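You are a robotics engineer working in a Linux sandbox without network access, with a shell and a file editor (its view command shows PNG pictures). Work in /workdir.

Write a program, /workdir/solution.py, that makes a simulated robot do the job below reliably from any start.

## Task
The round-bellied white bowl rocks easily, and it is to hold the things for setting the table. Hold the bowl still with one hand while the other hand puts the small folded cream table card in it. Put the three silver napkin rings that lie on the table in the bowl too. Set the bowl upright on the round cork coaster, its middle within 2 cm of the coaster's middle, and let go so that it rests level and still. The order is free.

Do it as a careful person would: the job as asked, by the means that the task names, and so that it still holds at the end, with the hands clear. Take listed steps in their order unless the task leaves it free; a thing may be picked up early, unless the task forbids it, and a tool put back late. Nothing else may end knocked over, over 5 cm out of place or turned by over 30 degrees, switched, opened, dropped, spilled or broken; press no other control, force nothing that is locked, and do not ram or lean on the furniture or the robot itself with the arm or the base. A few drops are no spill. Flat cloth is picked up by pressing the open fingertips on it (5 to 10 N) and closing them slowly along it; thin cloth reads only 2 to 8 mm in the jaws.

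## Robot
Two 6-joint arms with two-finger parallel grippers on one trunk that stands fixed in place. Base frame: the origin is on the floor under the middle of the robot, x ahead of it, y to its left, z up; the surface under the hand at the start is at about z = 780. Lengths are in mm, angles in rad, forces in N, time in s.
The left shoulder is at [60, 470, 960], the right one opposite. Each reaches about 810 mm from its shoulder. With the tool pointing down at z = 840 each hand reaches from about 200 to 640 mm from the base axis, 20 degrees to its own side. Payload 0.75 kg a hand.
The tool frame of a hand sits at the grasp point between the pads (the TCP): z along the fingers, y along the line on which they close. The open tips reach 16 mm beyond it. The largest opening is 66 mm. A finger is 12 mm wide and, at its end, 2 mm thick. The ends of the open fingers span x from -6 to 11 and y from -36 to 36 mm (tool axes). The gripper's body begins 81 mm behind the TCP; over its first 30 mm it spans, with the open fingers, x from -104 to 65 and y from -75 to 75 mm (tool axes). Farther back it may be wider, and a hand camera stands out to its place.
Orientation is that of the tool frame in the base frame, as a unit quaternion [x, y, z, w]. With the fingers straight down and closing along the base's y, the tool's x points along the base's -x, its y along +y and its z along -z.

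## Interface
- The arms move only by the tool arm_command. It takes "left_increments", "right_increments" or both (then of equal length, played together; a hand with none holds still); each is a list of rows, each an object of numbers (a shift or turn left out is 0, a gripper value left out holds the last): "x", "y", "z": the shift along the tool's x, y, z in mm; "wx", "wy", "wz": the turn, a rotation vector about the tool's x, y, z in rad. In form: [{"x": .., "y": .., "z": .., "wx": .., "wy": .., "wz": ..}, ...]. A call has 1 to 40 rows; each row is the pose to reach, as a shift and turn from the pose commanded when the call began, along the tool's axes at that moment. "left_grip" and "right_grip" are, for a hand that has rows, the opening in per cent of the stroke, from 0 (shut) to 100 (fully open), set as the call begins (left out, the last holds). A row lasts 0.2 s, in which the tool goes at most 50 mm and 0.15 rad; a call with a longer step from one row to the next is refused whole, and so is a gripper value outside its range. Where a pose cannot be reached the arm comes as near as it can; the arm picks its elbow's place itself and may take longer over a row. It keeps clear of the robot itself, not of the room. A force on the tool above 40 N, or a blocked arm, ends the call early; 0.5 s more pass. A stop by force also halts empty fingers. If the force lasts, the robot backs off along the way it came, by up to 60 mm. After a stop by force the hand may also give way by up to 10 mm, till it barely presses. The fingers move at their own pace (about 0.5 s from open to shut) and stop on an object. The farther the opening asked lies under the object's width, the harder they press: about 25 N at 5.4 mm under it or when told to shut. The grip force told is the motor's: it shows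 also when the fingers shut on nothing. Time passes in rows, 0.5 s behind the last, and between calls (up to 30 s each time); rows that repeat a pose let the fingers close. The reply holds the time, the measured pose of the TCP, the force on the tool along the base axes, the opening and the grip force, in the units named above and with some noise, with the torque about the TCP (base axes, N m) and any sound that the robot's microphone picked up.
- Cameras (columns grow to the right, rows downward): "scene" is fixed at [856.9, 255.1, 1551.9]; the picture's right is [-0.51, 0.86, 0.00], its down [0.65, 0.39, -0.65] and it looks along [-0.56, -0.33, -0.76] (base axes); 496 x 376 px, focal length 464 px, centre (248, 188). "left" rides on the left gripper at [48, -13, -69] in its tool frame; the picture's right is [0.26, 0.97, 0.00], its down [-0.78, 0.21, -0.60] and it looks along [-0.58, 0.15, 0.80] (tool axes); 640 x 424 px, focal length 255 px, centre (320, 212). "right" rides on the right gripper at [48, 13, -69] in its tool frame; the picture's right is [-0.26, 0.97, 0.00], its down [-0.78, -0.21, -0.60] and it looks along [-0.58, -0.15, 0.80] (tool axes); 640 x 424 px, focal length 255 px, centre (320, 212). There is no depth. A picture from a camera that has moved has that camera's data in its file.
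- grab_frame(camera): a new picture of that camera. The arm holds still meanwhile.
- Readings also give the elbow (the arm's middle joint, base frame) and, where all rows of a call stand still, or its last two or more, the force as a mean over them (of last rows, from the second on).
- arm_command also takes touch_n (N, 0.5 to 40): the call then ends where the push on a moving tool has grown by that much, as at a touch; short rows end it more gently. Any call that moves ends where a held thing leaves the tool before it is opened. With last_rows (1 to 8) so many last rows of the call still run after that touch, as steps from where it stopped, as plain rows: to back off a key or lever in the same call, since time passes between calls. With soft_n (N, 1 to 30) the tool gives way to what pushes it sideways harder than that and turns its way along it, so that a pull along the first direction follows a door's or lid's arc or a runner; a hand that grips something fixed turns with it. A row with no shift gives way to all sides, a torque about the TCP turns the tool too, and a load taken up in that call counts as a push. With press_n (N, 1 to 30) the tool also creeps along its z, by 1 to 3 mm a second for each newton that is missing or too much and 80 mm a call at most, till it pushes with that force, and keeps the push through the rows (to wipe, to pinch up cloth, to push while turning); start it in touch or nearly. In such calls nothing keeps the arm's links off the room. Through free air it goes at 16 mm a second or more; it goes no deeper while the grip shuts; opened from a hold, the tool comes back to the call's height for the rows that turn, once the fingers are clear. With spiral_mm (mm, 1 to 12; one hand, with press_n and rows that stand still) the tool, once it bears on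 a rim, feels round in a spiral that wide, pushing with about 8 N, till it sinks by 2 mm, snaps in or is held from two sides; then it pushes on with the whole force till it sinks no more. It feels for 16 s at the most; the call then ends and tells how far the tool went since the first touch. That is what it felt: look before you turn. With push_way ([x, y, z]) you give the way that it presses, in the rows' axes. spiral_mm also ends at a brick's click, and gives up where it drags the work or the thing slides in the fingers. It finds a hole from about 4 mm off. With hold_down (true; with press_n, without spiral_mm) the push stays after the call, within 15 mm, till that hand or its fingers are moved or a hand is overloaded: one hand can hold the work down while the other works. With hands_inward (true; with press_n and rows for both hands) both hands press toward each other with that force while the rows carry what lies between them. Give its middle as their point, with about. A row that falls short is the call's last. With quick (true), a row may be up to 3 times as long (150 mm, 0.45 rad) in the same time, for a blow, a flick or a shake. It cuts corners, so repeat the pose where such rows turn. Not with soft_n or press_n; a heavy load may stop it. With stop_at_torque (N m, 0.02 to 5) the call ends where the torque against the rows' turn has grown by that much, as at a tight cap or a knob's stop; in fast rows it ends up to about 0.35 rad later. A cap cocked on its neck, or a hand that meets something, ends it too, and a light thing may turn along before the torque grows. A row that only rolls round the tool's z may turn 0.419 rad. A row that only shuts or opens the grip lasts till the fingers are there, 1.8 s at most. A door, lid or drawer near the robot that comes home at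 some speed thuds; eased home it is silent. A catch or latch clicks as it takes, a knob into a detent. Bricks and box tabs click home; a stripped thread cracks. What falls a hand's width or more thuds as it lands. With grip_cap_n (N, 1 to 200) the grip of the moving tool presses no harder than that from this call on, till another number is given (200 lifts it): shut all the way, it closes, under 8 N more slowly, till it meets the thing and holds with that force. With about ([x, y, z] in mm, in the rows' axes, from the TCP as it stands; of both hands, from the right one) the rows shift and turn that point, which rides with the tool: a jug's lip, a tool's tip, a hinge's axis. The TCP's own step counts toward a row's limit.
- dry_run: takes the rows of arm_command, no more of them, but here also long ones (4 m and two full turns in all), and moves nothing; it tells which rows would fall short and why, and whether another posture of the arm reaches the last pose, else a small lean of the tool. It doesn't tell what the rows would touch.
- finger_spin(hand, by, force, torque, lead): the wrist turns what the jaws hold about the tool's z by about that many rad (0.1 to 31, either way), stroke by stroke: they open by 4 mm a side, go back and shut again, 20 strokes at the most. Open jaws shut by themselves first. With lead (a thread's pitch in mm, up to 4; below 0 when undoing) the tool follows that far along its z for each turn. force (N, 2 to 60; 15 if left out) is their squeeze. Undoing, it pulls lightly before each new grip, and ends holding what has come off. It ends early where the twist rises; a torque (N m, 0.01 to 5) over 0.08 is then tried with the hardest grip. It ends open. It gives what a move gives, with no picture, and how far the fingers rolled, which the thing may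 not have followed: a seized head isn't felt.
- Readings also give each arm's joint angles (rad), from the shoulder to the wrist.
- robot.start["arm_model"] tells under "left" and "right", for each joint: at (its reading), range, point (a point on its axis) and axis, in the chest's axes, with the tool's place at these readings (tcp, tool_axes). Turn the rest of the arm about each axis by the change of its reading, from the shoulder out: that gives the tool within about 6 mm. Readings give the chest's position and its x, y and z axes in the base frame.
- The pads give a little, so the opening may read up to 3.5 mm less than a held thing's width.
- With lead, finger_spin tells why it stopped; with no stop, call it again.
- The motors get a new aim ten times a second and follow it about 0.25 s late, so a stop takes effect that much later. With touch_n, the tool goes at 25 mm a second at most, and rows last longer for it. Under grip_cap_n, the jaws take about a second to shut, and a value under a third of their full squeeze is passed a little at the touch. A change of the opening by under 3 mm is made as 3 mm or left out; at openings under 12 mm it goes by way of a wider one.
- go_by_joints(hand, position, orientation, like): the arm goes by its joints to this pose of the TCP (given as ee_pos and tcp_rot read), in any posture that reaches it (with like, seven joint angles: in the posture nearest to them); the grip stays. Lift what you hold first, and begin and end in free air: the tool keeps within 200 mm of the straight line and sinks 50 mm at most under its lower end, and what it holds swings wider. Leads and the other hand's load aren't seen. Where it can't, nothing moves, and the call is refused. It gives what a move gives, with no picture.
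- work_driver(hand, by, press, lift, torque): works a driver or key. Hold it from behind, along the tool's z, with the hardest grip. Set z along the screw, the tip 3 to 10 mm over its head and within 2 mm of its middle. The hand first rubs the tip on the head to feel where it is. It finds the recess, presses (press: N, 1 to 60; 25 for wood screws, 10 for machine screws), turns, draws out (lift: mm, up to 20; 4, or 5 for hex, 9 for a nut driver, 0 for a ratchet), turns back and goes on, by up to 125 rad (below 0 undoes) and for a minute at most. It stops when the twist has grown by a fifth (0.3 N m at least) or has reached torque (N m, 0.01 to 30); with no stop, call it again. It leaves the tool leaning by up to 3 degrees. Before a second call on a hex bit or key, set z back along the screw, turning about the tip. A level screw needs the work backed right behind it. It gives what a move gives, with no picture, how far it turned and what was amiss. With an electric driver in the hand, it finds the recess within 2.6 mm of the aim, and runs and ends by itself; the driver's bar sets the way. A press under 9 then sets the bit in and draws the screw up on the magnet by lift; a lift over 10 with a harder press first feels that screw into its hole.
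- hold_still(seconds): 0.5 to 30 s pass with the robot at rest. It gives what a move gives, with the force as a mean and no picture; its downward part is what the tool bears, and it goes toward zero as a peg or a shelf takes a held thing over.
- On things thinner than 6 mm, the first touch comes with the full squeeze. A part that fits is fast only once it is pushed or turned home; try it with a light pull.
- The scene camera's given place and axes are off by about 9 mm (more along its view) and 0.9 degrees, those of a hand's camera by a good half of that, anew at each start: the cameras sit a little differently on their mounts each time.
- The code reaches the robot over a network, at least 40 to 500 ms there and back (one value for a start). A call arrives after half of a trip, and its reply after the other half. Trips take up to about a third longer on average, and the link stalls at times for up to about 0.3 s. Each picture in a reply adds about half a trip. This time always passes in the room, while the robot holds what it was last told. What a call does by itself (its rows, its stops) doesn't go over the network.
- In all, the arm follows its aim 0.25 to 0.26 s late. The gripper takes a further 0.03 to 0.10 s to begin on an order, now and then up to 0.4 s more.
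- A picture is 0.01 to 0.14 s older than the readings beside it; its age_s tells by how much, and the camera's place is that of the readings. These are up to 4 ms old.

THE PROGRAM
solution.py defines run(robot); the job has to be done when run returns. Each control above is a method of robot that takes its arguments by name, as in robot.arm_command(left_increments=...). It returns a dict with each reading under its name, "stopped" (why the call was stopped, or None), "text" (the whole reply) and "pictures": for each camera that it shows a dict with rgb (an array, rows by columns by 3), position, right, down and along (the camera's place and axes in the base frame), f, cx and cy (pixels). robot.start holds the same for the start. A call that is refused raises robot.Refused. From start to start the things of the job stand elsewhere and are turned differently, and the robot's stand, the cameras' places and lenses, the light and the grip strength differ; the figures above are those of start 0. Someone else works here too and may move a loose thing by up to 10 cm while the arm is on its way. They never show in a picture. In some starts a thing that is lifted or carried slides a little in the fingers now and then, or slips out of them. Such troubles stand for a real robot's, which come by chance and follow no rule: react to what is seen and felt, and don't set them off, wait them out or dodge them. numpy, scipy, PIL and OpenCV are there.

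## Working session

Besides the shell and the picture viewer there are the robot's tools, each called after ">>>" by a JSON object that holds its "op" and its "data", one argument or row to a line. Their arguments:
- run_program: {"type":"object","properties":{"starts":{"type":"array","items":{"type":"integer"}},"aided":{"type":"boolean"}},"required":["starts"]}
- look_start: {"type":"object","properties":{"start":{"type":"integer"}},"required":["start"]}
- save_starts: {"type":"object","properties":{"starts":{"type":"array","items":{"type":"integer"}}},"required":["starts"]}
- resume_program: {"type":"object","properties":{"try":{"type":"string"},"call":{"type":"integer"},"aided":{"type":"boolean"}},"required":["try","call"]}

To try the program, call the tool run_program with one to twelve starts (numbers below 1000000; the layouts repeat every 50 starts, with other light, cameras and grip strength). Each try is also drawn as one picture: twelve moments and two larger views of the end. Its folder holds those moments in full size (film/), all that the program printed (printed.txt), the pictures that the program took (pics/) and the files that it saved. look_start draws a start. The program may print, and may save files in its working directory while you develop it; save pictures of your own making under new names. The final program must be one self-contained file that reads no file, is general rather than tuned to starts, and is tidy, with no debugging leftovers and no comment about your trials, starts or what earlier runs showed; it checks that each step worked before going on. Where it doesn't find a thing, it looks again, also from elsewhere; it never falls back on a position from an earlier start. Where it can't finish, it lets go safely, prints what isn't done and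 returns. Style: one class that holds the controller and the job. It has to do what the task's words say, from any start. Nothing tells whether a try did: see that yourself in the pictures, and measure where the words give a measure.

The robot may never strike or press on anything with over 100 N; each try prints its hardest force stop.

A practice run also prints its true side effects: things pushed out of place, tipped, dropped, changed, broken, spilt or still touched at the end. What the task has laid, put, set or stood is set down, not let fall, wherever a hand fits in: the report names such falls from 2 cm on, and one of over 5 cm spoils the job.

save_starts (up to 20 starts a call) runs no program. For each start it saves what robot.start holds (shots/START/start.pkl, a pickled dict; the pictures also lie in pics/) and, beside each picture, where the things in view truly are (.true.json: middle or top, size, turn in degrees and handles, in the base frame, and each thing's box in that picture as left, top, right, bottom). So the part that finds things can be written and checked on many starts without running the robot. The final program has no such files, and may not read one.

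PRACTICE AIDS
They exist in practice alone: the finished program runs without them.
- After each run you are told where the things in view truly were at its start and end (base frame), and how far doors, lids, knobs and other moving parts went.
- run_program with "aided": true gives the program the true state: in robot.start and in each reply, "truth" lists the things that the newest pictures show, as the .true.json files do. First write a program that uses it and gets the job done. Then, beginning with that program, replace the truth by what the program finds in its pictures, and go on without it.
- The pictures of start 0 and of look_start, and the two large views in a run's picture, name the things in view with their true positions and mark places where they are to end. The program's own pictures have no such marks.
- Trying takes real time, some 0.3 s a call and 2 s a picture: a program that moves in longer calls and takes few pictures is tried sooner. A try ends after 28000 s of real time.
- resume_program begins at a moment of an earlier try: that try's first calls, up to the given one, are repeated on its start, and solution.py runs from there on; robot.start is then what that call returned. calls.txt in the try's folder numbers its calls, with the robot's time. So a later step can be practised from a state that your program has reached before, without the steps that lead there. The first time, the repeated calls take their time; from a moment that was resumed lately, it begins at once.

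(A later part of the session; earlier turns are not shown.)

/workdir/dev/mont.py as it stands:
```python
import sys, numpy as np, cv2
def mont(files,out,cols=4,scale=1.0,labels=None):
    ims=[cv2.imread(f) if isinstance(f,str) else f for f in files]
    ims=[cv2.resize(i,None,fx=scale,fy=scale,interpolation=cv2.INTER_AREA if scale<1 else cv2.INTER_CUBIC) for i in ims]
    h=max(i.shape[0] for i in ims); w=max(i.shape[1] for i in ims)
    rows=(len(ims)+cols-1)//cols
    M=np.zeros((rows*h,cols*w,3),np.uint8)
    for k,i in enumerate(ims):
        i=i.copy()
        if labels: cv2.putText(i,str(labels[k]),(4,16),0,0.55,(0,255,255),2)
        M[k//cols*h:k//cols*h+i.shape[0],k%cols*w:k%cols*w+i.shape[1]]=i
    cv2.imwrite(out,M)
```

>>> {"op": "run_program", "data": {
  "starts": [164,165,166,167,168,169,170,171,172,173,174,175]
}}

```text
start 164: the program ran to its end; ended at 246 s after 158 calls; force stops 0; side effects: none; picture: runs/058_start164/film.png
truly, at the start (base frame, mm): cereal bowl middle [309.0, -100.0, 814.0], turned -104.0 degrees; table card middle [288.0, 71.0, 808.0], turned 119.0 degrees; bowl top [309.0, -100.0, 788.0], turned -104.0 degrees; napkin ring middle [477.0, 167.0, 794.0], turned 165.0 degrees; napkin ring middle [268.0, 268.0, 794.0], turned -165.0 degrees; napkin ring middle [490.0, 298.0, 794.0], turned -160.0 degrees; coaster top [444.0, -341.0, 786.0], turned 108.0 degrees; coaster middle [444.0, -341.0, 783.0], turned 108.0 degrees; thin coverless book middle [743.0, -139.0, 865.0], turned 0.0 degrees; glue-stained coverless book middle [741.0, -110.0, 860.0], turned 0.0 degrees; tall coverless book middle [743.0, -78.0, 864.0], turned 0.0 degrees
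truly, at the end (base frame, mm): cereal bowl middle [444.0, -341.0, 820.0], turned -138.0 degrees; table card middle [433.0, -346.0, 845.0], turned 113.0 degrees; bowl top [444.0, -341.0, 794.0], turned -138.0 degrees; napkin ring middle [472.0, -361.0, 824.0], turned -162.0 degrees; napkin ring middle [454.0, -314.0, 822.0], turned -129.0 degrees; napkin ring middle [433.0, -337.0, 808.0], turned -107.0 degrees; coaster top [444.0, -341.0, 786.0], turned 108.0 degrees; coaster middle [444.0, -341.0, 783.0], turned 108.0 degrees; lighter gas slider middle [589.0, -671.0, 802.0], slid to 0.0 (shut 0.0, open 12.0)
truly, parts that move: lighter gas slider slides from 0 (shut) to 12 (open) mm: 0 at the start, 0 to 0 on the way, 0 at the end
Mishap: the card is not where it was.
Done: the filled bowl stands on the coaster.

start 165: the program ran to its end; ended at 261 s after 152 calls; force stops 0; side effects: none; picture: runs/058_start165/film.png
truly, at the start (base frame, mm): cereal bowl middle [460.0, -270.0, 814.0], turned -98.0 degrees; table card middle [286.0, 40.0, 808.0], turned -158.0 degrees; bowl top [460.0, -270.0, 788.0], turned -98.0 degrees; napkin ring middle [514.0, -113.0, 794.0], turned 106.0 degrees; napkin ring middle [271.0, 195.0, 794.0], turned 81.0 degrees; napkin ring middle [455.0, 131.0, 794.0], turned -42.0 degrees; coaster top [367.0, -443.0, 786.0], turned 68.0 degrees; coaster middle [367.0, -443.0, 783.0], turned 68.0 degrees; dark carved bookend middle [739.0, 74.0, 878.0], turned -180.0 degrees
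truly, at the end (base frame, mm): cereal bowl middle [373.0, -444.0, 820.0], turned -121.0 degrees; table card middle [361.0, -444.0, 846.0], turned 90.0 degrees; napkin ring middle [393.0, -472.0, 826.0], turned -177.0 degrees; napkin ring middle [392.0, -424.0, 821.0], turned 20.0 degrees; napkin ring middle [362.0, -440.0, 808.0], turned 2.0 degrees; coaster top [367.0, -442.0, 786.0], turned 67.0 degrees; coaster middle [367.0, -442.0, 783.0], turned 67.0 degrees
Mishap: the card is not where it was.
Done: the filled bowl stands on the coaster.

start 166: the program ran to its end; ended at 235 s after 131 calls; force stops 0; side effects: none; picture: runs/058_start166/film.png
truly, at the start (base frame, mm): cereal bowl middle [389.0, -67.0, 814.0], turned 73.0 degrees; table card middle [462.0, 94.0, 808.0], turned 92.0 degrees; bowl top [389.0, -67.0, 788.0], turned 73.0 degrees; napkin ring middle [588.0, 137.0, 794.0], turned -14.0 degrees; napkin ring middle [375.0, 312.0, 794.0], turned 157.0 degrees; napkin ring middle [387.0, 161.0, 794.0], turned -77.0 degrees; coaster top [456.0, -401.0, 786.0], turned 66.0 degrees; coaster middle [456.0, -401.0, 783.0], turned 66.0 degrees
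truly, at the end (base frame, mm): cereal bowl middle [453.0, -398.0, 820.0], turned 48.0 degrees; table card middle [441.0, -400.0, 845.0], turned 96.0 degrees; bowl top [453.0, -398.0, 794.0], turned 48.0 degrees; napkin ring middle [477.0, -371.0, 828.0], turned -96.0 degrees; napkin ring middle [480.0, -420.0, 826.0], turned 170.0 degrees; napkin ring middle [441.0, -396.0, 808.0], turned -40.0 degrees; coaster top [456.0, -401.0, 786.0], turned 66.0 degrees; coaster middle [456.0, -401.0, 783.0], turned 66.0 degrees; medium white pumpkin middle [695.0, 415.0, 833.0], turned -172.0 degrees
Mishap: the ring is not where it was.
Done: the filled bowl stands on the coaster.

start 167: the program ran to its end; ended at 271 s after 144 calls; force stops 0; side effects: none; picture: runs/058_start167/film.png
truly, at the start (base frame, mm): cereal bowl middle [431.0, -93.0, 814.0], turned -146.0 degrees; table card middle [324.0, 93.0, 808.0], turned 155.0 degrees; bowl top [431.0, -93.0, 788.0], turned -146.0 degrees; napkin ring middle [491.0, 100.0, 794.0], turned 55.0 degrees; napkin ring middle [300.0, 205.0, 794.0], turned 5.0 degrees; napkin ring middle [483.0, 207.0, 794.0], turned 69.0 degrees; coaster top [405.0, -415.0, 786.0], turned -105.0 degrees; coaster middle [405.0, -415.0, 783.0], turned -105.0 degrees
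truly, at the end (base frame, mm): cereal bowl middle [406.0, -420.0, 820.0], turned -169.0 degrees; table card middle [398.0, -416.0, 848.0], turned 117.0 degrees; bowl top [406.0, -420.0, 794.0], turned -169.0 degrees; napkin ring middle [436.0, -440.0, 821.0], turned 25.0 degrees; napkin ring middle [396.0, -415.0, 808.0], turned 75.0 degrees; napkin ring middle [415.0, -393.0, 823.0], turned -26.0 degrees; coaster top [405.0, -415.0, 786.0], turned -105.0 degrees; coaster middle [405.0, -415.0, 783.0], turned -105.0 degrees; lighter gas slider middle [589.0, -671.0, 802.0], slid to 0.0 (shut 0.0, open 12.0)
truly, parts that move: lighter gas slider slides from 0 (shut) to 12 (open) mm: 0 at the start, 0 to 0 on the way, 0 at the end
Mishap: the ring is not where it was.
Mishap: the bowl slid in the right hand.
Done: the filled bowl stands on the coaster.

start 168: the program ran to its end; ended at 279 s after 145 calls; force stops 0; side effects: none; picture: runs/058_start168/film.png
truly, at the start (base frame, mm): cereal bowl middle [380.0, -118.0, 814.0], turned -65.0 degrees; table card middle [395.0, 88.0, 808.0], turned -153.0 degrees; bowl top [380.0, -118.0, 788.0], turned -65.0 degrees; napkin ring middle [547.0, 33.0, 794.0], turned 22.0 degrees; napkin ring middle [403.0, 263.0, 794.0], turned 110.0 degrees; napkin ring middle [486.0, 286.0, 794.0], turned -28.0 degrees; coaster top [376.0, -364.0, 786.0], turned -13.0 degrees; coaster middle [376.0, -364.0, 783.0], turned -13.0 degrees
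truly, at the end (base frame, mm): cereal bowl middle [369.0, -363.0, 820.0], turned -83.0 degrees; table card middle [356.0, -368.0, 846.0], turned 112.0 degrees; napkin ring middle [383.0, -331.0, 831.0], turned -40.0 degrees; napkin ring middle [357.0, -365.0, 808.0], turned 166.0 degrees; napkin ring middle [400.0, -378.0, 826.0], turned -37.0 degrees; coaster middle [376.0, -364.0, 783.0], turned -12.0 degrees
Mishap: the ring is not where it was.
Done: the filled bowl stands on the coaster.

start 169: the program ran to its end; ended at 191 s after 118 calls; force stops 0; side effects: none; picture: runs/058_start169/film.png
truly, at the start (base frame, mm): cereal bowl middle [440.0, -88.0, 814.0], turned -87.0 degrees; table card middle [270.0, 224.0, 808.0], turned 19.0 degrees; bowl top [440.0, -88.0, 788.0], turned -87.0 degrees; napkin ring middle [565.0, 68.0, 794.0], turned 150.0 degrees; napkin ring middle [304.0, 307.0, 794.0], turned 20.0 degrees; napkin ring middle [439.0, 202.0, 794.0], turned -52.0 degrees; coaster top [438.0, -301.0, 786.0], turned 91.0 degrees; coaster middle [438.0, -301.0, 783.0], turned 91.0 degrees
truly, at the end (base frame, mm): cereal bowl middle [438.0, -301.0, 820.0], turned -114.0 degrees; table card middle [427.0, -305.0, 844.0], turned 107.0 degrees; bowl top [438.0, -301.0, 794.0], turned -114.0 degrees; napkin ring middle [458.0, -272.0, 830.0], turned 85.0 degrees; napkin ring middle [468.0, -319.0, 826.0], turned 52.0 degrees; napkin ring middle [426.0, -302.0, 808.0], turned -10.0 degrees; coaster top [438.0, -301.0, 786.0], turned 91.0 degrees; coaster middle [438.0, -301.0, 783.0], turned 91.0 degrees; medium white pumpkin middle [645.0, 465.0, 833.0], turned -172.0 degrees; green candle lighter middle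 [675.0, -627.0, 790.0], turned 0.0 degrees
truly, parts that move: lighter gas slider slides from 0 (shut) to 12 (open) mm: 0 at the start, 0 to 0 on the way, 0 at the end; lighter trigger slides from 0 (shut) to 9 (open) mm: -0 at the start, -0 to -0 on the way, -0 at the end
Done: the filled bowl stands on the coaster.

start 170: the program ran to its end; ended at 224 s after 132 calls; force stops 0; side effects: none; picture: runs/058_start170/film.png
truly, at the start (base frame, mm): cereal bowl middle [357.0, -97.0, 814.0], turned 62.0 degrees; table card middle [293.0, 89.0, 808.0], turned 108.0 degrees; bowl top [357.0, -97.0, 788.0], turned 62.0 degrees; napkin ring middle [430.0, 87.0, 794.0], turned -95.0 degrees; napkin ring middle [313.0, 308.0, 794.0], turned -101.0 degrees; napkin ring middle [422.0, 228.0, 794.0], turned 100.0 degrees; coaster top [443.0, -344.0, 786.0], turned 155.0 degrees; coaster middle [443.0, -344.0, 783.0], turned 155.0 degrees
truly, at the end (base frame, mm): cereal bowl middle [441.0, -342.0, 820.0], turned 34.0 degrees; table card middle [430.0, -348.0, 845.0], turned 112.0 degrees; bowl top [441.0, -342.0, 794.0], turned 34.0 degrees; napkin ring middle [458.0, -311.0, 831.0], turned -135.0 degrees; napkin ring middle [430.0, -344.0, 808.0], turned -58.0 degrees; napkin ring middle [473.0, -358.0, 827.0], turned 93.0 degrees; coaster top [443.0, -344.0, 786.0], turned 155.0 degrees; coaster middle [443.0, -344.0, 783.0], turned 155.0 degrees
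truly, parts that move: lighter gas slider slides from 0 (shut) to 12 (open) mm: 0 at the start, 0 to 0 on the way, 0 at the end
Done: the filled bowl stands on the coaster.

start 171: the program ran to its end; ended at 313 s after 199 calls; force stops 0; side effects: none; picture: runs/058_start171/film.png
truly, at the start (base frame, mm): cereal bowl middle [355.0, -133.0, 814.0], turned 142.0 degrees; table card middle [392.0, 82.0, 808.0], turned 98.0 degrees; bowl top [355.0, -133.0, 788.0], turned 142.0 degrees; napkin ring middle [589.0, 62.0, 794.0], turned 105.0 degrees; napkin ring middle [394.0, 214.0, 794.0], turned -29.0 degrees; napkin ring middle [525.0, 164.0, 794.0], turned -42.0 degrees; coaster top [330.0, -396.0, 786.0], turned 125.0 degrees; coaster middle [330.0, -396.0, 783.0], turned 125.0 degrees
truly, at the end (base frame, mm): cereal bowl middle [329.0, -397.0, 820.0], turned 132.0 degrees; table card middle [318.0, -400.0, 846.0], turned 101.0 degrees; napkin ring middle [352.0, -370.0, 827.0], turned -36.0 degrees; napkin ring middle [317.0, -398.0, 808.0], turned 24.0 degrees; napkin ring middle [358.0, -419.0, 827.0], turned -5.0 degrees; coaster middle [330.0, -396.0, 783.0], turned 125.0 degrees
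Mishap: the bowl is not where it was.
Mishap: the ring slipped out of the left hand.
Mishap: the card slipped out of the left hand.
Done: the filled bowl stands on the coaster.

start 172: the program ran to its end; ended at 201 s after 133 calls; force stops 0; side effects: none; picture: runs/058_start172/film.png
truly, at the start (base frame, mm): cereal bowl middle [297.0, -38.0, 814.0], turned -93.0 degrees; table card middle [363.0, 120.0, 808.0], turned -113.0 degrees; bowl top [297.0, -38.0, 788.0], turned -93.0 degrees; napkin ring middle [403.0, 251.0, 794.0], turned -18.0 degrees; napkin ring middle [356.0, 323.0, 794.0], turned 91.0 degrees; napkin ring middle [521.0, 311.0, 794.0], turned -161.0 degrees; coaster top [292.0, -229.0, 786.0], turned -101.0 degrees; coaster middle [292.0, -229.0, 783.0], turned -101.0 degrees
truly, at the end (base frame, mm): cereal bowl middle [290.0, -227.0, 820.0], turned -153.0 degrees; table card middle [277.0, -228.0, 845.0], turned -94.0 degrees; bowl top [290.0, -227.0, 794.0], turned -153.0 degrees; napkin ring middle [279.0, -224.0, 808.0], turned 5.0 degrees; napkin ring middle [311.0, -255.0, 827.0], turned 70.0 degrees; napkin ring middle [318.0, -206.0, 830.0], turned 58.0 degrees; coaster top [292.0, -229.0, 786.0], turned -101.0 degrees; coaster middle [292.0, -229.0, 783.0], turned -101.0 degrees; medium white pumpkin middle [645.0, 465.0, 833.0], turned -172.0 degrees; lighter gas slider middle [589.0, -621.0, 802.0], slid to 0.0 (shut 0.0, open 12.0); green candle lighter middle [675.0, -627.0, 790.0], turned 0.0 degrees
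truly, parts that move: lighter gas slider slides from 0 (shut) to 12 (open) mm: 0 at the start, 0 to 0 on the way, 0 at the end
Mishap: the ring is not where it was.
Done: the filled bowl stands on the coaster.

start 173: the program ran to its end; ended at 238 s after 125 calls; force stops 0; side effects: none; picture: runs/058_start173/film.png
truly, at the start (base frame, mm): cereal bowl middle [324.0, -204.0, 814.0], turned -104.0 degrees; table card middle [391.0, 147.0, 808.0], turned -113.0 degrees; bowl top [324.0, -204.0, 788.0], turned -104.0 degrees; napkin ring middle [509.0, -3.0, 794.0], turned -58.0 degrees; napkin ring middle [295.0, 198.0, 794.0], turned 21.0 degrees; napkin ring middle [486.0, 173.0, 794.0], turned 127.0 degrees; coaster top [503.0, -344.0, 786.0], turned 101.0 degrees; coaster middle [503.0, -344.0, 783.0], turned 101.0 degrees
truly, at the end (base frame, mm): cereal bowl middle [497.0, -341.0, 820.0], turned -138.0 degrees; table card middle [484.0, -341.0, 846.0], turned -90.0 degrees; bowl top [497.0, -341.0, 794.0], turned -138.0 degrees; napkin ring middle [524.0, -316.0, 829.0], turned -103.0 degrees; napkin ring middle [485.0, -339.0, 808.0], turned 63.0 degrees; napkin ring middle [520.0, -368.0, 826.0], turned 121.0 degrees; coaster top [503.0, -344.0, 786.0], turned 101.0 degrees; coaster middle [503.0, -344.0, 783.0], turned 101.0 degrees
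truly, parts that move: lighter gas slider slides from 0 (shut) to 12 (open) mm: 0 at the start, 0 to 0 on the way, 0 at the end; lighter trigger slides from 0 (shut) to 9 (open) mm: -0 at the start, -0 to -0 on the way, -0 at the end
Done: the filled bowl stands on the coaster.

start 174: the program ran to its end; ended at 317 s after 184 calls; force stops 0; side effects: none; picture: runs/058_start174/film.png
truly, at the start (base frame, mm): cereal bowl middle [498.0, -142.0, 814.0], turned 54.0 degrees; table card middle [377.0, 36.0, 808.0], turned 85.0 degrees; bowl top [498.0, -142.0, 788.0], turned 54.0 degrees; napkin ring middle [623.0, 50.0, 794.0], turned -3.0 degrees; napkin ring middle [517.0, 107.0, 794.0], turned -71.0 degrees; napkin ring middle [426.0, 201.0, 794.0], turned 48.0 degrees; coaster top [458.0, -456.0, 786.0], turned 155.0 degrees; coaster middle [458.0, -456.0, 783.0], turned 155.0 degrees
truly, at the end (base frame, mm): cereal bowl middle [442.0, -454.0, 820.0], turned 45.0 degrees; table card middle [430.0, -457.0, 845.0], turned 106.0 degrees; bowl top [442.0, -454.0, 794.0], turned 45.0 degrees; napkin ring middle [465.0, -423.0, 829.0], turned -125.0 degrees; napkin ring middle [430.0, -453.0, 808.0], turned -20.0 degrees; napkin ring middle [472.0, -472.0, 825.0], turned -14.0 degrees; coaster top [450.0, -455.0, 786.0], turned 157.0 degrees; coaster middle [450.0, -455.0, 783.0], turned 157.0 degrees
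truly, parts that move: lighter gas slider slides from 0 (shut) to 12 (open) mm: 0 at the start, 0 to 0 on the way, 0 at the end
Mishap: the card is not where it was.
Mishap: the bowl slipped out of the right hand.
Mishap: the bowl slid in the right hand.
Done: the filled bowl stands on the coaster.

start 175: the program ran to its end; ended at 249 s after 136 calls; force stops 0; side effects: none; picture: runs/058_start175/film.png
truly, at the start (base frame, mm): cereal bowl middle [517.0, -129.0, 814.0], turned -54.0 degrees; table card middle [409.0, 49.0, 808.0], turned 58.0 degrees; bowl top [517.0, -129.0, 788.0], turned -54.0 degrees; napkin ring middle [570.0, 17.0, 794.0], turned -4.0 degrees; napkin ring middle [466.0, 253.0, 794.0], turned -106.0 degrees; napkin ring middle [546.0, 192.0, 794.0], turned -148.0 degrees; coaster top [324.0, -342.0, 786.0], turned -15.0 degrees; coaster middle [324.0, -342.0, 783.0], turned -15.0 degrees
truly, at the end (base frame, mm): cereal bowl middle [323.0, -343.0, 820.0], turned -20.0 degrees; table card middle [311.0, -350.0, 846.0], turned 118.0 degrees; napkin ring middle [354.0, -359.0, 828.0], turned 102.0 degrees; napkin ring middle [311.0, -347.0, 809.0], turned -57.0 degrees; napkin ring middle [338.0, -311.0, 828.0], turned 156.0 degrees; coaster top [324.0, -342.0, 786.0], turned -15.0 degrees; coaster middle [324.0, -342.0, 783.0], turned -15.0 degrees
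Done: the filled bowl stands on the coaster.
```

View /workdir/runs/058_start171/film.png

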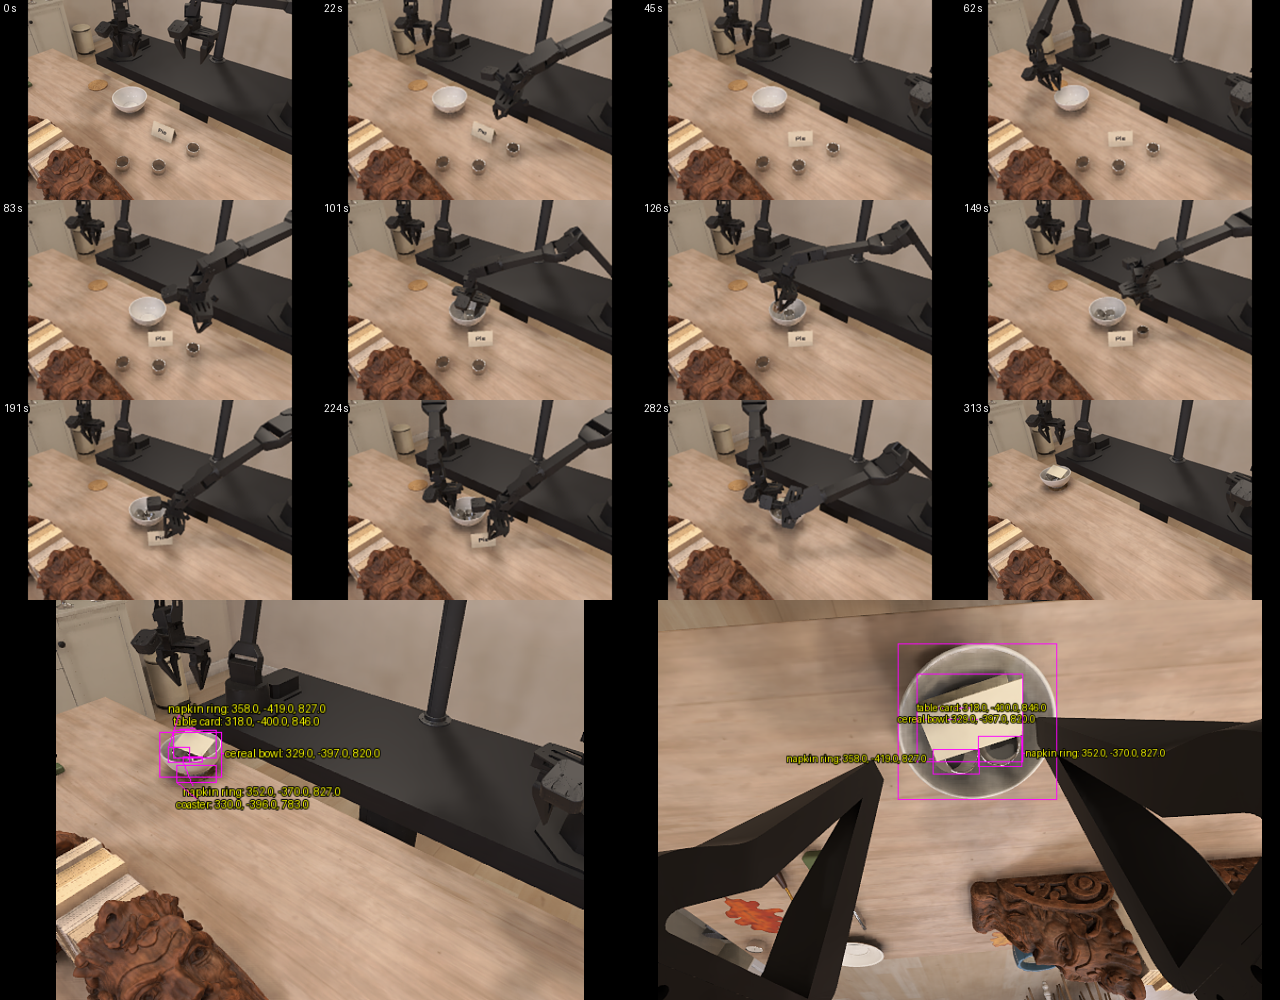

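View /workdir/runs/058_start174/film.png

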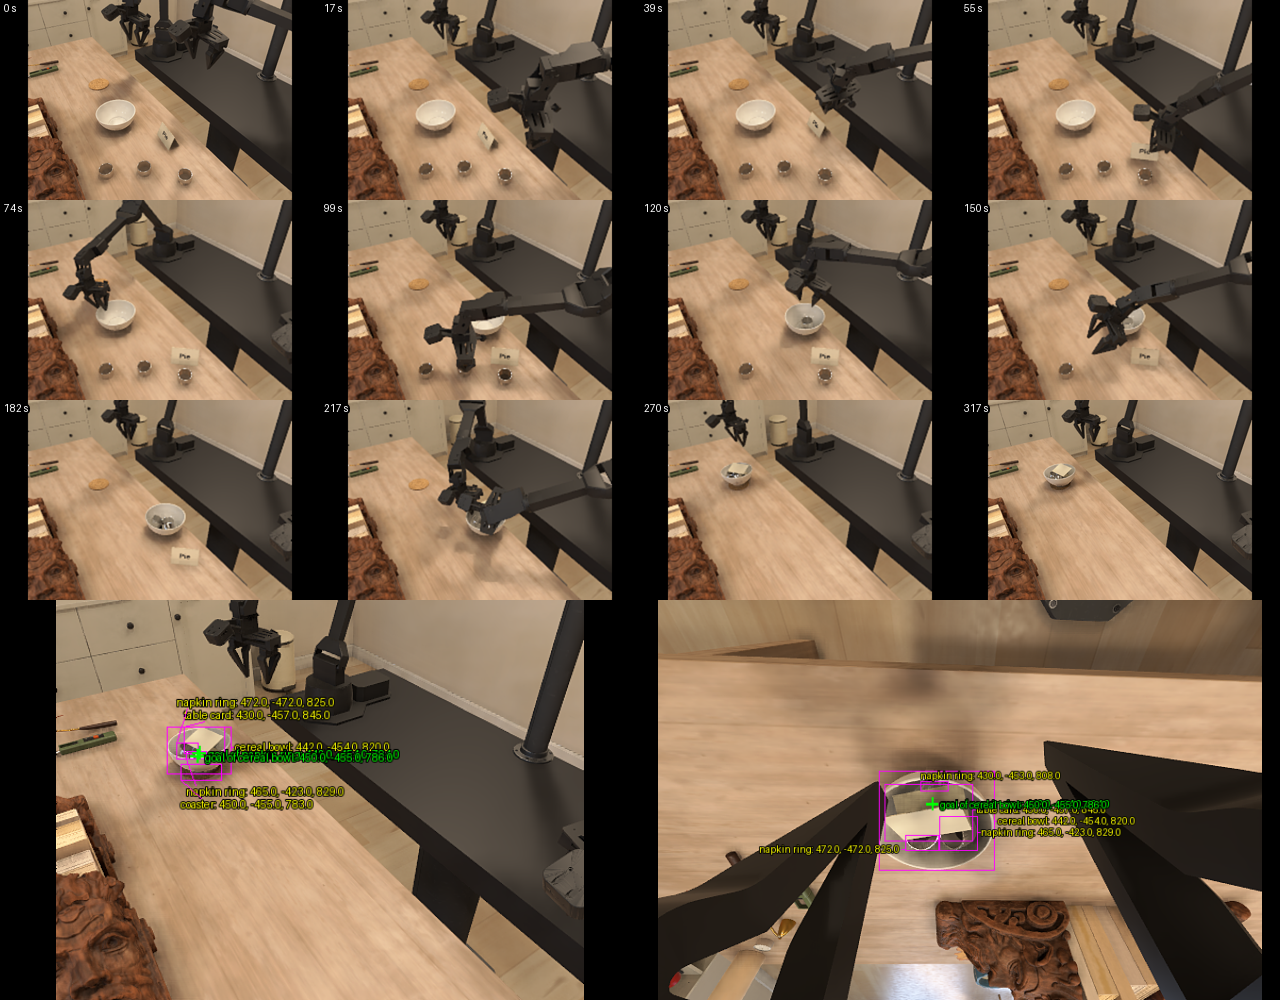

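>>> {"op": "run_program", "data": {
  "starts": [176,177,178,179,180,181,182,183,184,185,186,187]
}}

```text
start 176: the program ran to its end; ended at 191 s after 124 calls; force stops 0; side effects: none; picture: runs/059_start176/film.png
truly, at the start (base frame, mm): cereal bowl middle [406.0, -122.0, 814.0], turned 174.0 degrees; table card middle [346.0, 94.0, 808.0], turned 140.0 degrees; bowl top [406.0, -122.0, 788.0], turned 174.0 degrees; napkin ring middle [577.0, 24.0, 794.0], turned -48.0 degrees; napkin ring middle [530.0, 182.0, 794.0], turned -88.0 degrees; napkin ring middle [478.0, 315.0, 794.0], turned 46.0 degrees; coaster top [390.0, -345.0, 786.0], turned -100.0 degrees; coaster middle [390.0, -345.0, 783.0], turned -100.0 degrees
truly, at the end (base frame, mm): cereal bowl middle [386.0, -347.0, 820.0], turned 158.0 degrees; table card middle [375.0, -353.0, 845.0], turned 113.0 degrees; bowl top [386.0, -347.0, 794.0], turned 158.0 degrees; napkin ring middle [405.0, -315.0, 829.0], turned -122.0 degrees; napkin ring middle [417.0, -365.0, 826.0], turned -41.0 degrees; napkin ring middle [374.0, -349.0, 808.0], turned 81.0 degrees; coaster top [390.0, -345.0, 786.0], turned -100.0 degrees; coaster middle [390.0, -345.0, 783.0], turned -100.0 degrees
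Done: the filled bowl stands on the coaster.

start 177: the program ran to its end; ended at 251 s after 145 calls; force stops 0; side effects: none; picture: runs/059_start177/film.png
truly, at the start (base frame, mm): cereal bowl middle [358.0, -75.0, 814.0], turned -81.0 degrees; table card middle [418.0, 93.0, 808.0], turned -87.0 degrees; bowl top [358.0, -75.0, 788.0], turned -81.0 degrees; napkin ring middle [617.0, 156.0, 794.0], turned 12.0 degrees; napkin ring middle [502.0, 303.0, 794.0], turned 74.0 degrees; napkin ring middle [448.0, 199.0, 794.0], turned -114.0 degrees; coaster top [508.0, -245.0, 786.0], turned -148.0 degrees; coaster middle [508.0, -245.0, 783.0], turned -148.0 degrees
truly, at the end (base frame, mm): cereal bowl middle [512.0, -245.0, 820.0], turned -139.0 degrees; table card middle [499.0, -244.0, 845.0], turned -101.0 degrees; bowl top [512.0, -245.0, 794.0], turned -139.0 degrees; napkin ring middle [544.0, -229.0, 829.0], turned -117.0 degrees; napkin ring middle [501.0, -240.0, 808.0], turned 88.0 degrees; napkin ring middle [529.0, -276.0, 827.0], turned 177.0 degrees; coaster top [508.0, -245.0, 786.0], turned -148.0 degrees; coaster middle [508.0, -245.0, 783.0], turned -148.0 degrees
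truly, parts that move: lighter gas slider slides from 0 (shut) to 12 (open) mm: 0 at the start, 0 to 0 on the way, 0 at the end
Mishap: the ring is not where it was.
Done: the filled bowl stands on the coaster.

start 178: the program ran to its end; ended at 377 s after 204 calls; force stops 0; side effects: none; picture: runs/059_start178/film.png
truly, at the start (base frame, mm): cereal bowl middle [535.0, -47.0, 814.0], turned -33.0 degrees; table card middle [393.0, 214.0, 808.0], turned 132.0 degrees; bowl top [535.0, -47.0, 788.0], turned -33.0 degrees; napkin ring middle [622.0, 113.0, 794.0], turned 86.0 degrees; napkin ring middle [302.0, 298.0, 794.0], turned 84.0 degrees; napkin ring middle [626.0, 232.0, 794.0], turned 79.0 degrees; coaster top [525.0, -283.0, 786.0], turned 17.0 degrees; coaster middle [525.0, -283.0, 783.0], turned 17.0 degrees
truly, at the end (base frame, mm): cereal bowl middle [530.0, -284.0, 820.0], turned -50.0 degrees; table card middle [513.0, -278.0, 849.0], turned 69.0 degrees; bowl top [530.0, -284.0, 794.0], turned -50.0 degrees; napkin ring middle [560.0, -265.0, 829.0], turned -74.0 degrees; napkin ring middle [518.0, -280.0, 809.0], turned 86.0 degrees; napkin ring middle [534.0, -320.0, 830.0], turned -82.0 degrees; coaster top [525.0, -283.0, 786.0], turned 17.0 degrees; coaster middle [525.0, -283.0, 783.0], turned 17.0 degrees; medium white pumpkin middle [695.0, 465.0, 833.0], turned -172.0 degrees; lighter gas slider middle [639.0, -621.0, 802.0], slid to 0.0 (shut 0.0, open 12.0)
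truly, parts that move: lighter trigger slides from 0 (shut) to 9 (open) mm: -0 at the start, -0 to -0 on the way, -0 at the end; lighter gas slider slides from 0 (shut) to 12 (open) mm: 0 at the start, 0 to 0 on the way, 0 at the end
Mishap: the ring slipped out of the left hand.
Mishap: the left hand missed the ring.
Mishap: the left hand missed the ring.
Mishap: the card slipped out of the left hand.
Done: the filled bowl stands on the coaster.

start 179: the program ran to its end; ended at 307 s after 160 calls; force stops 0; side effects: none; picture: runs/059_start179/film.png
truly, at the start (base frame, mm): cereal bowl middle [512.0, -164.0, 814.0], turned -40.0 degrees; table card middle [330.0, -54.0, 808.0], turned 76.0 degrees; bowl top [512.0, -164.0, 788.0], turned -40.0 degrees; napkin ring middle [432.0, 2.0, 794.0], turned -170.0 degrees; napkin ring middle [351.0, 144.0, 794.0], turned 14.0 degrees; napkin ring middle [448.0, 237.0, 794.0], turned -101.0 degrees; coaster top [384.0, -424.0, 786.0], turned -19.0 degrees; dark carved bookend middle [739.0, 74.0, 878.0], turned -180.0 degrees; coaster middle [384.0, -424.0, 783.0], turned -19.0 degrees
truly, at the end (base frame, mm): cereal bowl middle [386.0, -427.0, 820.0], turned -26.0 degrees; table card middle [374.0, -428.0, 845.0], turned 101.0 degrees; bowl top [386.0, -427.0, 794.0], turned -26.0 degrees; napkin ring middle [375.0, -421.0, 808.0], turned 159.0 degrees; napkin ring middle [412.0, -449.0, 825.0], turned 40.0 degrees; napkin ring middle [399.0, -401.0, 822.0], turned 151.0 degrees; coaster top [384.0, -424.0, 786.0], turned -19.0 degrees; coaster middle [384.0, -424.0, 783.0], turned -19.0 degrees
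Done: the filled bowl stands on the coaster.

start 180: the program ran to its end; ended at 348 s after 224 calls; force stops 0; side effects: none; picture: runs/059_start180/film.png
truly, at the start (base frame, mm): cereal bowl middle [485.0, -50.0, 814.0], turned -90.0 degrees; table card middle [421.0, 211.0, 808.0], turned 110.0 degrees; bowl top [485.0, -50.0, 788.0], turned -90.0 degrees; napkin ring middle [583.0, 171.0, 794.0], turned 126.0 degrees; napkin ring middle [312.0, 254.0, 794.0], turned 143.0 degrees; napkin ring middle [551.0, 333.0, 794.0], turned -130.0 degrees; coaster top [352.0, -360.0, 786.0], turned 164.0 degrees; coaster middle [352.0, -360.0, 783.0], turned 164.0 degrees
truly, at the end (base frame, mm): cereal bowl middle [346.0, -363.0, 820.0], turned -84.0 degrees; table card middle [317.0, -359.0, 856.0], turned 127.0 degrees; bowl top [346.0, -363.0, 794.0], turned -84.0 degrees; napkin ring middle [377.0, -375.0, 824.0], turned 60.0 degrees; napkin ring middle [352.0, -335.0, 822.0], turned 121.0 degrees; coaster top [352.0, -360.0, 786.0], turned 164.0 degrees; coaster middle [352.0, -360.0, 783.0], turned 164.0 degrees; medium white pumpkin middle [695.0, 465.0, 833.0], turned -172.0 degrees
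truly, parts that move: lighter gas slider slides from 0 (shut) to 12 (open) mm: 0 at the start, 0 to 0 on the way, 0 at the end; lighter trigger slides from 0 (shut) to 9 (open) mm: -0 at the start, -0 to -0 on the way, -0 at the end
Mishap: the ring slipped out of the left hand.
Mishap: the card slipped out of the left hand.
Mishap: the card slipped out of the left hand.
Mishap: the bowl slipped out of the right hand.
Mishap: the bowl slid in the right hand.
Done: the filled bowl stands on the coaster.

start 181: the program ran to its end; ended at 274 s after 164 calls; force stops 0; side effects: none; picture: runs/059_start181/film.png
truly, at the start (base frame, mm): cereal bowl middle [324.0, 1.0, 814.0], turned 73.0 degrees; table card middle [266.0, 155.0, 808.0], turned -100.0 degrees; bowl top [324.0, 1.0, 788.0], turned 73.0 degrees; napkin ring middle [360.0, 207.0, 794.0], turned -169.0 degrees; napkin ring middle [292.0, 311.0, 794.0], turned 106.0 degrees; napkin ring middle [504.0, 212.0, 794.0], turned 109.0 degrees; coaster top [496.0, -304.0, 786.0], turned 106.0 degrees; coaster middle [496.0, -304.0, 783.0], turned 106.0 degrees; thin coverless book middle [743.0, -39.0, 865.0], turned 0.0 degrees; glue-stained coverless book middle [741.0, -10.0, 860.0], turned 0.0 degrees; tall coverless book middle [743.0, 22.0, 864.0], turned 0.0 degrees; medium white pumpkin middle [645.0, 515.0, 833.0], turned -172.0 degrees
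truly, at the end (base frame, mm): cereal bowl middle [498.0, -303.0, 820.0], turned 18.0 degrees; table card middle [486.0, -301.0, 844.0], turned -97.0 degrees; bowl top [498.0, -303.0, 794.0], turned 18.0 degrees; napkin ring middle [486.0, -301.0, 808.0], turned -162.0 degrees; napkin ring middle [524.0, -279.0, 829.0], turned 103.0 degrees; napkin ring middle [522.0, -327.0, 828.0], turned 126.0 degrees; coaster top [496.0, -304.0, 786.0], turned 106.0 degrees; coaster middle [496.0, -304.0, 783.0], turned 106.0 degrees; lighter gas slider middle [589.0, -571.0, 802.0], slid to 0.0 (shut 0.0, open 12.0); green candle lighter middle [675.0, -577.0, 790.0], turned 0.0 degrees
truly, parts that move: lighter gas slider slides from 0 (shut) to 12 (open) mm: 0 at the start, 0 to 0 on the way, 0 at the end; lighter trigger slides from 0 (shut) to 9 (open) mm: -0 at the start, -0 to -0 on the way, -0 at the end
Mishap: the ring is not where it was.
Mishap: the bowl is not where it was.
Mishap: the card slipped out of the left hand.
Done: the filled bowl stands on the coaster.

start 182: the program ran to its end; ended at 195 s after 130 calls; force stops 0; side effects: none; picture: runs/059_start182/film.png
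truly, at the start (base frame, mm): cereal bowl middle [452.0, -4.0, 814.0], turned 152.0 degrees; table card middle [296.0, 176.0, 808.0], turned 69.0 degrees; bowl top [452.0, -4.0, 788.0], turned 152.0 degrees; napkin ring middle [552.0, 147.0, 794.0], turned 131.0 degrees; napkin ring middle [351.0, 337.0, 794.0], turned 1.0 degrees; napkin ring middle [528.0, 233.0, 794.0], turned 68.0 degrees; coaster top [469.0, -188.0, 786.0], turned 165.0 degrees; coaster middle [469.0, -188.0, 783.0], turned 165.0 degrees; dark carved bookend middle [739.0, 224.0, 878.0], turned -180.0 degrees; thin coverless book middle [743.0, -39.0, 865.0], turned 0.0 degrees; short tan coverless book middle [742.0, 84.0, 853.0], turned 0.0 degrees; glue-stained coverless book middle [741.0, -10.0, 860.0], turned 0.0 degrees; tall coverless book middle [743.0, 22.0, 864.0], turned 0.0 degrees
truly, at the end (base frame, mm): cereal bowl middle [472.0, -187.0, 820.0], turned 156.0 degrees; table card middle [460.0, -193.0, 845.0], turned 112.0 degrees; bowl top [472.0, -187.0, 794.0], turned 156.0 degrees; napkin ring middle [481.0, -163.0, 821.0], turned 42.0 degrees; napkin ring middle [460.0, -186.0, 808.0], turned 40.0 degrees; napkin ring middle [500.0, -207.0, 826.0], turned 101.0 degrees; coaster top [469.0, -188.0, 786.0], turned 165.0 degrees; coaster middle [469.0, -188.0, 783.0], turned 165.0 degrees; lighter gas slider middle [589.0, -571.0, 802.0], slid to 0.0 (shut 0.0, open 12.0); green candle lighter middle [675.0, -577.0, 790.0], turned 0.0 degrees
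truly, parts that move: lighter gas slider slides from 0 (shut) to 12 (open) mm: 0 at the start, 0 to 0 on the way, 0 at the end
Mishap: the ring is not where it was.
Done: the filled bowl stands on the coaster.

start 183: the program ran to its end; ended at 291 s after 163 calls; force stops 0; side effects: none; picture: runs/059_start183/film.png
truly, at the start (base frame, mm): cereal bowl middle [543.0, -222.0, 814.0], turned -22.0 degrees; table card middle [324.0, 7.0, 808.0], turned 115.0 degrees; bowl top [543.0, -222.0, 788.0], turned -22.0 degrees; napkin ring middle [473.0, -32.0, 794.0], turned 19.0 degrees; napkin ring middle [405.0, 191.0, 794.0], turned 177.0 degrees; napkin ring middle [498.0, 164.0, 794.0], turned 12.0 degrees; coaster top [383.0, -444.0, 786.0], turned 16.0 degrees; coaster middle [383.0, -444.0, 783.0], turned 16.0 degrees
truly, at the end (base frame, mm): cereal bowl middle [392.0, -450.0, 820.0], turned 21.0 degrees; table card middle [379.0, -453.0, 845.0], turned 100.0 degrees; bowl top [392.0, -450.0, 794.0], turned 21.0 degrees; napkin ring middle [380.0, -449.0, 808.0], turned -18.0 degrees; napkin ring middle [406.0, -427.0, 821.0], turned 106.0 degrees; napkin ring middle [417.0, -474.0, 826.0], turned 14.0 degrees; coaster top [383.0, -444.0, 786.0], turned 16.0 degrees; coaster middle [383.0, -444.0, 783.0], turned 16.0 degrees
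Mishap: the bowl slid in the right hand.
Done: the filled bowl stands on the coaster.

start 184: the program ran to its end; ended at 276 s after 170 calls; force stops 0; side effects: none; picture: runs/059_start184/film.png
truly, at the start (base frame, mm): cereal bowl middle [407.0, -143.0, 814.0], turned 67.0 degrees; table card middle [321.0, 45.0, 808.0], turned 83.0 degrees; bowl top [407.0, -143.0, 788.0], turned 67.0 degrees; napkin ring middle [535.0, 52.0, 794.0], turned 110.0 degrees; napkin ring middle [387.0, 195.0, 794.0], turned -34.0 degrees; napkin ring middle [613.0, 262.0, 794.0], turned -155.0 degrees; coaster top [465.0, -385.0, 786.0], turned -10.0 degrees; coaster middle [465.0, -385.0, 783.0], turned -10.0 degrees
truly, at the end (base frame, mm): cereal bowl middle [467.0, -385.0, 820.0], turned 35.0 degrees; table card middle [455.0, -388.0, 845.0], turned 104.0 degrees; bowl top [467.0, -385.0, 794.0], turned 35.0 degrees; napkin ring middle [479.0, -361.0, 822.0], turned 114.0 degrees; napkin ring middle [455.0, -381.0, 808.0], turned -21.0 degrees; napkin ring middle [493.0, -407.0, 825.0], turned -112.0 degrees; coaster top [465.0, -385.0, 786.0], turned -10.0 degrees; coaster middle [465.0, -385.0, 783.0], turned -10.0 degrees
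Done: the filled bowl stands on the coaster.

start 185: the program ran to its end; ended at 221 s after 135 calls; force stops 0; side effects: none; picture: runs/059_start185/film.png
truly, at the start (base frame, mm): cereal bowl middle [449.0, -177.0, 814.0], turned -26.0 degrees; table card middle [364.0, 35.0, 808.0], turned -28.0 degrees; bowl top [449.0, -177.0, 788.0], turned -26.0 degrees; napkin ring middle [548.0, 42.0, 794.0], turned 173.0 degrees; napkin ring middle [286.0, 132.0, 794.0], turned 9.0 degrees; napkin ring middle [445.0, 133.0, 794.0], turned 123.0 degrees; coaster top [493.0, -416.0, 786.0], turned -37.0 degrees; coaster middle [493.0, -416.0, 783.0], turned -37.0 degrees; thin coverless book middle [743.0, -189.0, 865.0], turned 0.0 degrees; glue-stained coverless book middle [741.0, -160.0, 860.0], turned 0.0 degrees; dark carved bookend middle [739.0, 74.0, 878.0], turned -180.0 degrees; medium white pumpkin middle [645.0, 365.0, 833.0], turned -172.0 degrees
truly, at the end (base frame, mm): cereal bowl middle [494.0, -418.0, 820.0], turned -56.0 degrees; table card middle [484.0, -419.0, 844.0], turned -87.0 degrees; bowl top [494.0, -418.0, 794.0], turned -56.0 degrees; napkin ring middle [524.0, -400.0, 826.0], turned 106.0 degrees; napkin ring middle [516.0, -447.0, 831.0], turned 121.0 degrees; napkin ring middle [482.0, -420.0, 808.0], turned 157.0 degrees; coaster top [493.0, -416.0, 786.0], turned -37.0 degrees; coaster middle [493.0, -416.0, 783.0], turned -37.0 degrees; shed antler middle [591.0, 662.0, 861.0], turned 84.0 degrees; medium white pumpkin middle [645.0, 365.0, 833.0], turned -172.0 degrees
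truly, parts that move: lighter gas slider slides from 0 (shut) to 12 (open) mm: 0 at the start, 0 to 0 on the way, 0 at the end; lighter trigger slides from 0 (shut) to 9 (open) mm: -0 at the start, -0 to -0 on the way, -0 at the end
Done: the filled bowl stands on the coaster.

start 186: the program ran to its end; ended at 264 s after 157 calls; force stops 0; side effects: tent card was dropped, not set down; table card was let fall 5 cm into its place; picture: runs/059_start186/film.png
truly, at the start (base frame, mm): cereal bowl middle [443.0, -244.0, 814.0], turned 28.0 degrees; table card middle [286.0, 5.0, 808.0], turned -37.0 degrees; bowl top [443.0, -244.0, 788.0], turned 28.0 degrees; napkin ring middle [446.0, 115.0, 794.0], turned 42.0 degrees; napkin ring middle [383.0, 209.0, 794.0], turned -107.0 degrees; napkin ring middle [519.0, 90.0, 794.0], turned 81.0 degrees; coaster top [456.0, -482.0, 786.0], turned -87.0 degrees; coaster middle [456.0, -482.0, 783.0], turned -87.0 degrees; thin coverless book middle [743.0, -189.0, 865.0], turned 0.0 degrees; dark carved bookend middle [739.0, 74.0, 878.0], turned -180.0 degrees; glue-stained coverless book middle [741.0, -160.0, 860.0], turned 0.0 degrees; tall coverless book middle [743.0, -128.0, 864.0], turned 0.0 degrees
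truly, at the end (base frame, mm): cereal bowl middle [456.0, -488.0, 820.0], turned 11.0 degrees; table card middle [427.0, -490.0, 856.0], turned -39.0 degrees; bowl top [456.0, -488.0, 794.0], turned 11.0 degrees; napkin ring middle [484.0, -508.0, 826.0], turned 38.0 degrees; napkin ring middle [444.0, -486.0, 808.0], turned -97.0 degrees; napkin ring middle [467.0, -463.0, 822.0], turned -3.0 degrees; coaster top [456.0, -482.0, 786.0], turned -88.0 degrees; coaster middle [456.0, -482.0, 783.0], turned -88.0 degrees; medium white pumpkin middle [645.0, 365.0, 833.0], turned -172.0 degrees
Mishap: the card is not where it was.
Mishap: the card slipped out of the left hand.
Mishap: the bowl slid in the right hand.
Done: the filled bowl stands on the coaster.

start 187: the program ran to its end; ended at 267 s after 153 calls; force stops 0; side effects: none; picture: runs/059_start187/film.png
truly, at the start (base frame, mm): cereal bowl middle [465.0, -95.0, 814.0], turned 132.0 degrees; table card middle [256.0, 14.0, 808.0], turned -95.0 degrees; bowl top [465.0, -95.0, 788.0], turned 132.0 degrees; napkin ring middle [550.0, 133.0, 794.0], turned 177.0 degrees; napkin ring middle [364.0, 54.0, 794.0], turned 30.0 degrees; napkin ring middle [452.0, 168.0, 794.0], turned -69.0 degrees; coaster top [524.0, -342.0, 786.0], turned -25.0 degrees; coaster middle [524.0, -342.0, 783.0], turned -25.0 degrees
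truly, at the end (base frame, mm): cereal bowl middle [524.0, -344.0, 820.0], turned 94.0 degrees; table card middle [514.0, -339.0, 845.0], turned -117.0 degrees; bowl top [524.0, -344.0, 794.0], turned 94.0 degrees; napkin ring middle [558.0, -335.0, 828.0], turned 77.0 degrees; napkin ring middle [533.0, -378.0, 828.0], turned 53.0 degrees; napkin ring middle [514.0, -337.0, 808.0], turned -48.0 degrees; coaster top [524.0, -342.0, 786.0], turned -25.0 degrees; coaster middle [524.0, -342.0, 783.0], turned -25.0 degrees; medium white pumpkin middle [645.0, 415.0, 833.0], turned -172.0 degrees; shed antler middle [591.0, 712.0, 861.0], turned 84.0 degrees
truly, parts that move: lighter gas slider slides from 0 (shut) to 12 (open) mm: 0 at the start, 0 to 0 on the way, 0 at the end; lighter trigger slides from 0 (shut) to 9 (open) mm: -0 at the start, -0 to -0 on the way, -0 at the end
Done: the filled bowl stands on the coaster.
```

```bash
cd /workdir; ls runs/059_start186 runs/059_start186/pics | tr '\n' ' '; echo; sed -n 100,135p runs/059_start186/calls.txt; ls runs/059_start180/pics | tail -8; cat dev/v.py | head -30
```

```text
runs/059_start186: calls.txt film film.png pics printed.txt solution.py  runs/059_start186/pics: 000_left.json 000_left.png 000_right.json 000_right.png 000_scene.json 000_scene.png 001_left.json 001_left.png 002_right.json 002_right.png 006_right.json 006_right.png 008_right.json 008_right.png 012_left.json 012_left.png 015_left.json 015_left.png 017_left.json 017_left.png 021_left.json 021_left.png 023_left.json 023_left.png 028_left.json 028_left.png 032_left.json 032_left.png 034_left.json 034_left.png 052_right.json 052_right.png 054_right.json 054_right.png 071_left.json 071_left.png 073_left.json 073_left.png 081_left.json 081_left.png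 083_left.json 083_left.png 088_left.json 088_left.png 092_left.json 092_left.png 094_left.json 094_left.png 100_left.json 100_left.png 103_left.json 103_left.png 109_left.json 109_left.png 112_left.json 112_left.png 114_left.json 114_left.png 122_left.json 122_left.png 124_left.json 124_left.png 130_left.json 130_left.png 135_right.json 135_right.png 137_right.json 137_right.png 144_left.json 144_left.png 146_left.json 146_left.png 152_left.json 152_left.png 154_left.json 154_left.png 164_right.json 164_right.png 166_right.json 166_right.png 169_right.json 169_right.png 171_right.json 171_right.png 186_right.json 186_right.png 188_right.json 188_right.png 
100 160.6 s grab_frame
101 162.6 s arm_command
102 163.7 s arm_command
103 166.5 s arm_command
104 169.2 s arm_command
105 169.5 s grab_frame
106 174.0 s arm_command
107 176.9 s arm_command
108 178.2 s arm_command
109 178.4 s grab_frame
110 180.3 s arm_command
111 180.5 s grab_frame
112 182.3 s arm_command
113 183.4 s arm_command
114 185.3 s arm_command
115 187.8 s arm_command
116 189.1 s arm_command
117 189.3 s grab_frame
118 191.2 s arm_command
119 191.4 s grab_frame
120 193.3 s arm_command
121 197.2 s arm_command
122 199.0 s arm_command
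123 202.5 s arm_command
124 202.8 s grab_frame
125 204.7 s arm_command
126 204.9 s grab_frame
127 209.1 s arm_command
128 211.1 s arm_command
129 213.4 s arm_command
130 215.3 s arm_command
131 217.7 s arm_command
132 221.0 s arm_command
133 223.3 s arm_command
134 223.5 s grab_frame
135 225.5 s arm_command
244_right.json
244_right.png
249_right.json
249_right.png
251_right.json
251_right.png
259_right.json
259_right.png
# v.py RUN "[idx]" cols scale : pictures of a try with the fits drawn in
import sys,pickle,cv2,glob,numpy as np; sys.path.insert(0,'/workdir/dev')
from mont import mont
ims=[];lab=[]
for run in sorted(glob.glob(f'/workdir/runs/{sys.argv[1]}')):
  L=pickle.load(open(run+'/log2.pkl','rb')); n=len(L)
  for i in eval(sys.argv[2]):
    if i>=n: continue
    l=L[i]; im=cv2.imdecode(l['pic']['rgb'],1)[:,:,::-1].copy()
    for k,q,uv in l['fits']:
        for u in np.clip(uv,-99,9999): cv2.circle(im,(int(u[0]),int(u[1])),1,(0,255,0) if q>.5 else (0,0,255),-1)
    ims.append(im); lab.append(f"{run.split('start')[-1]}#{i%n} "+' '.join(f'{k[:2]}{q:.2f}' for k,q,_ in l['fits']))
mont(ims,'/workdir/dev/m.png',int(sys.argv[3]) if len(sys.argv)>3 else 5,float(sys.argv[4]) if len(sys.argv)>4 else .5,lab)
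```

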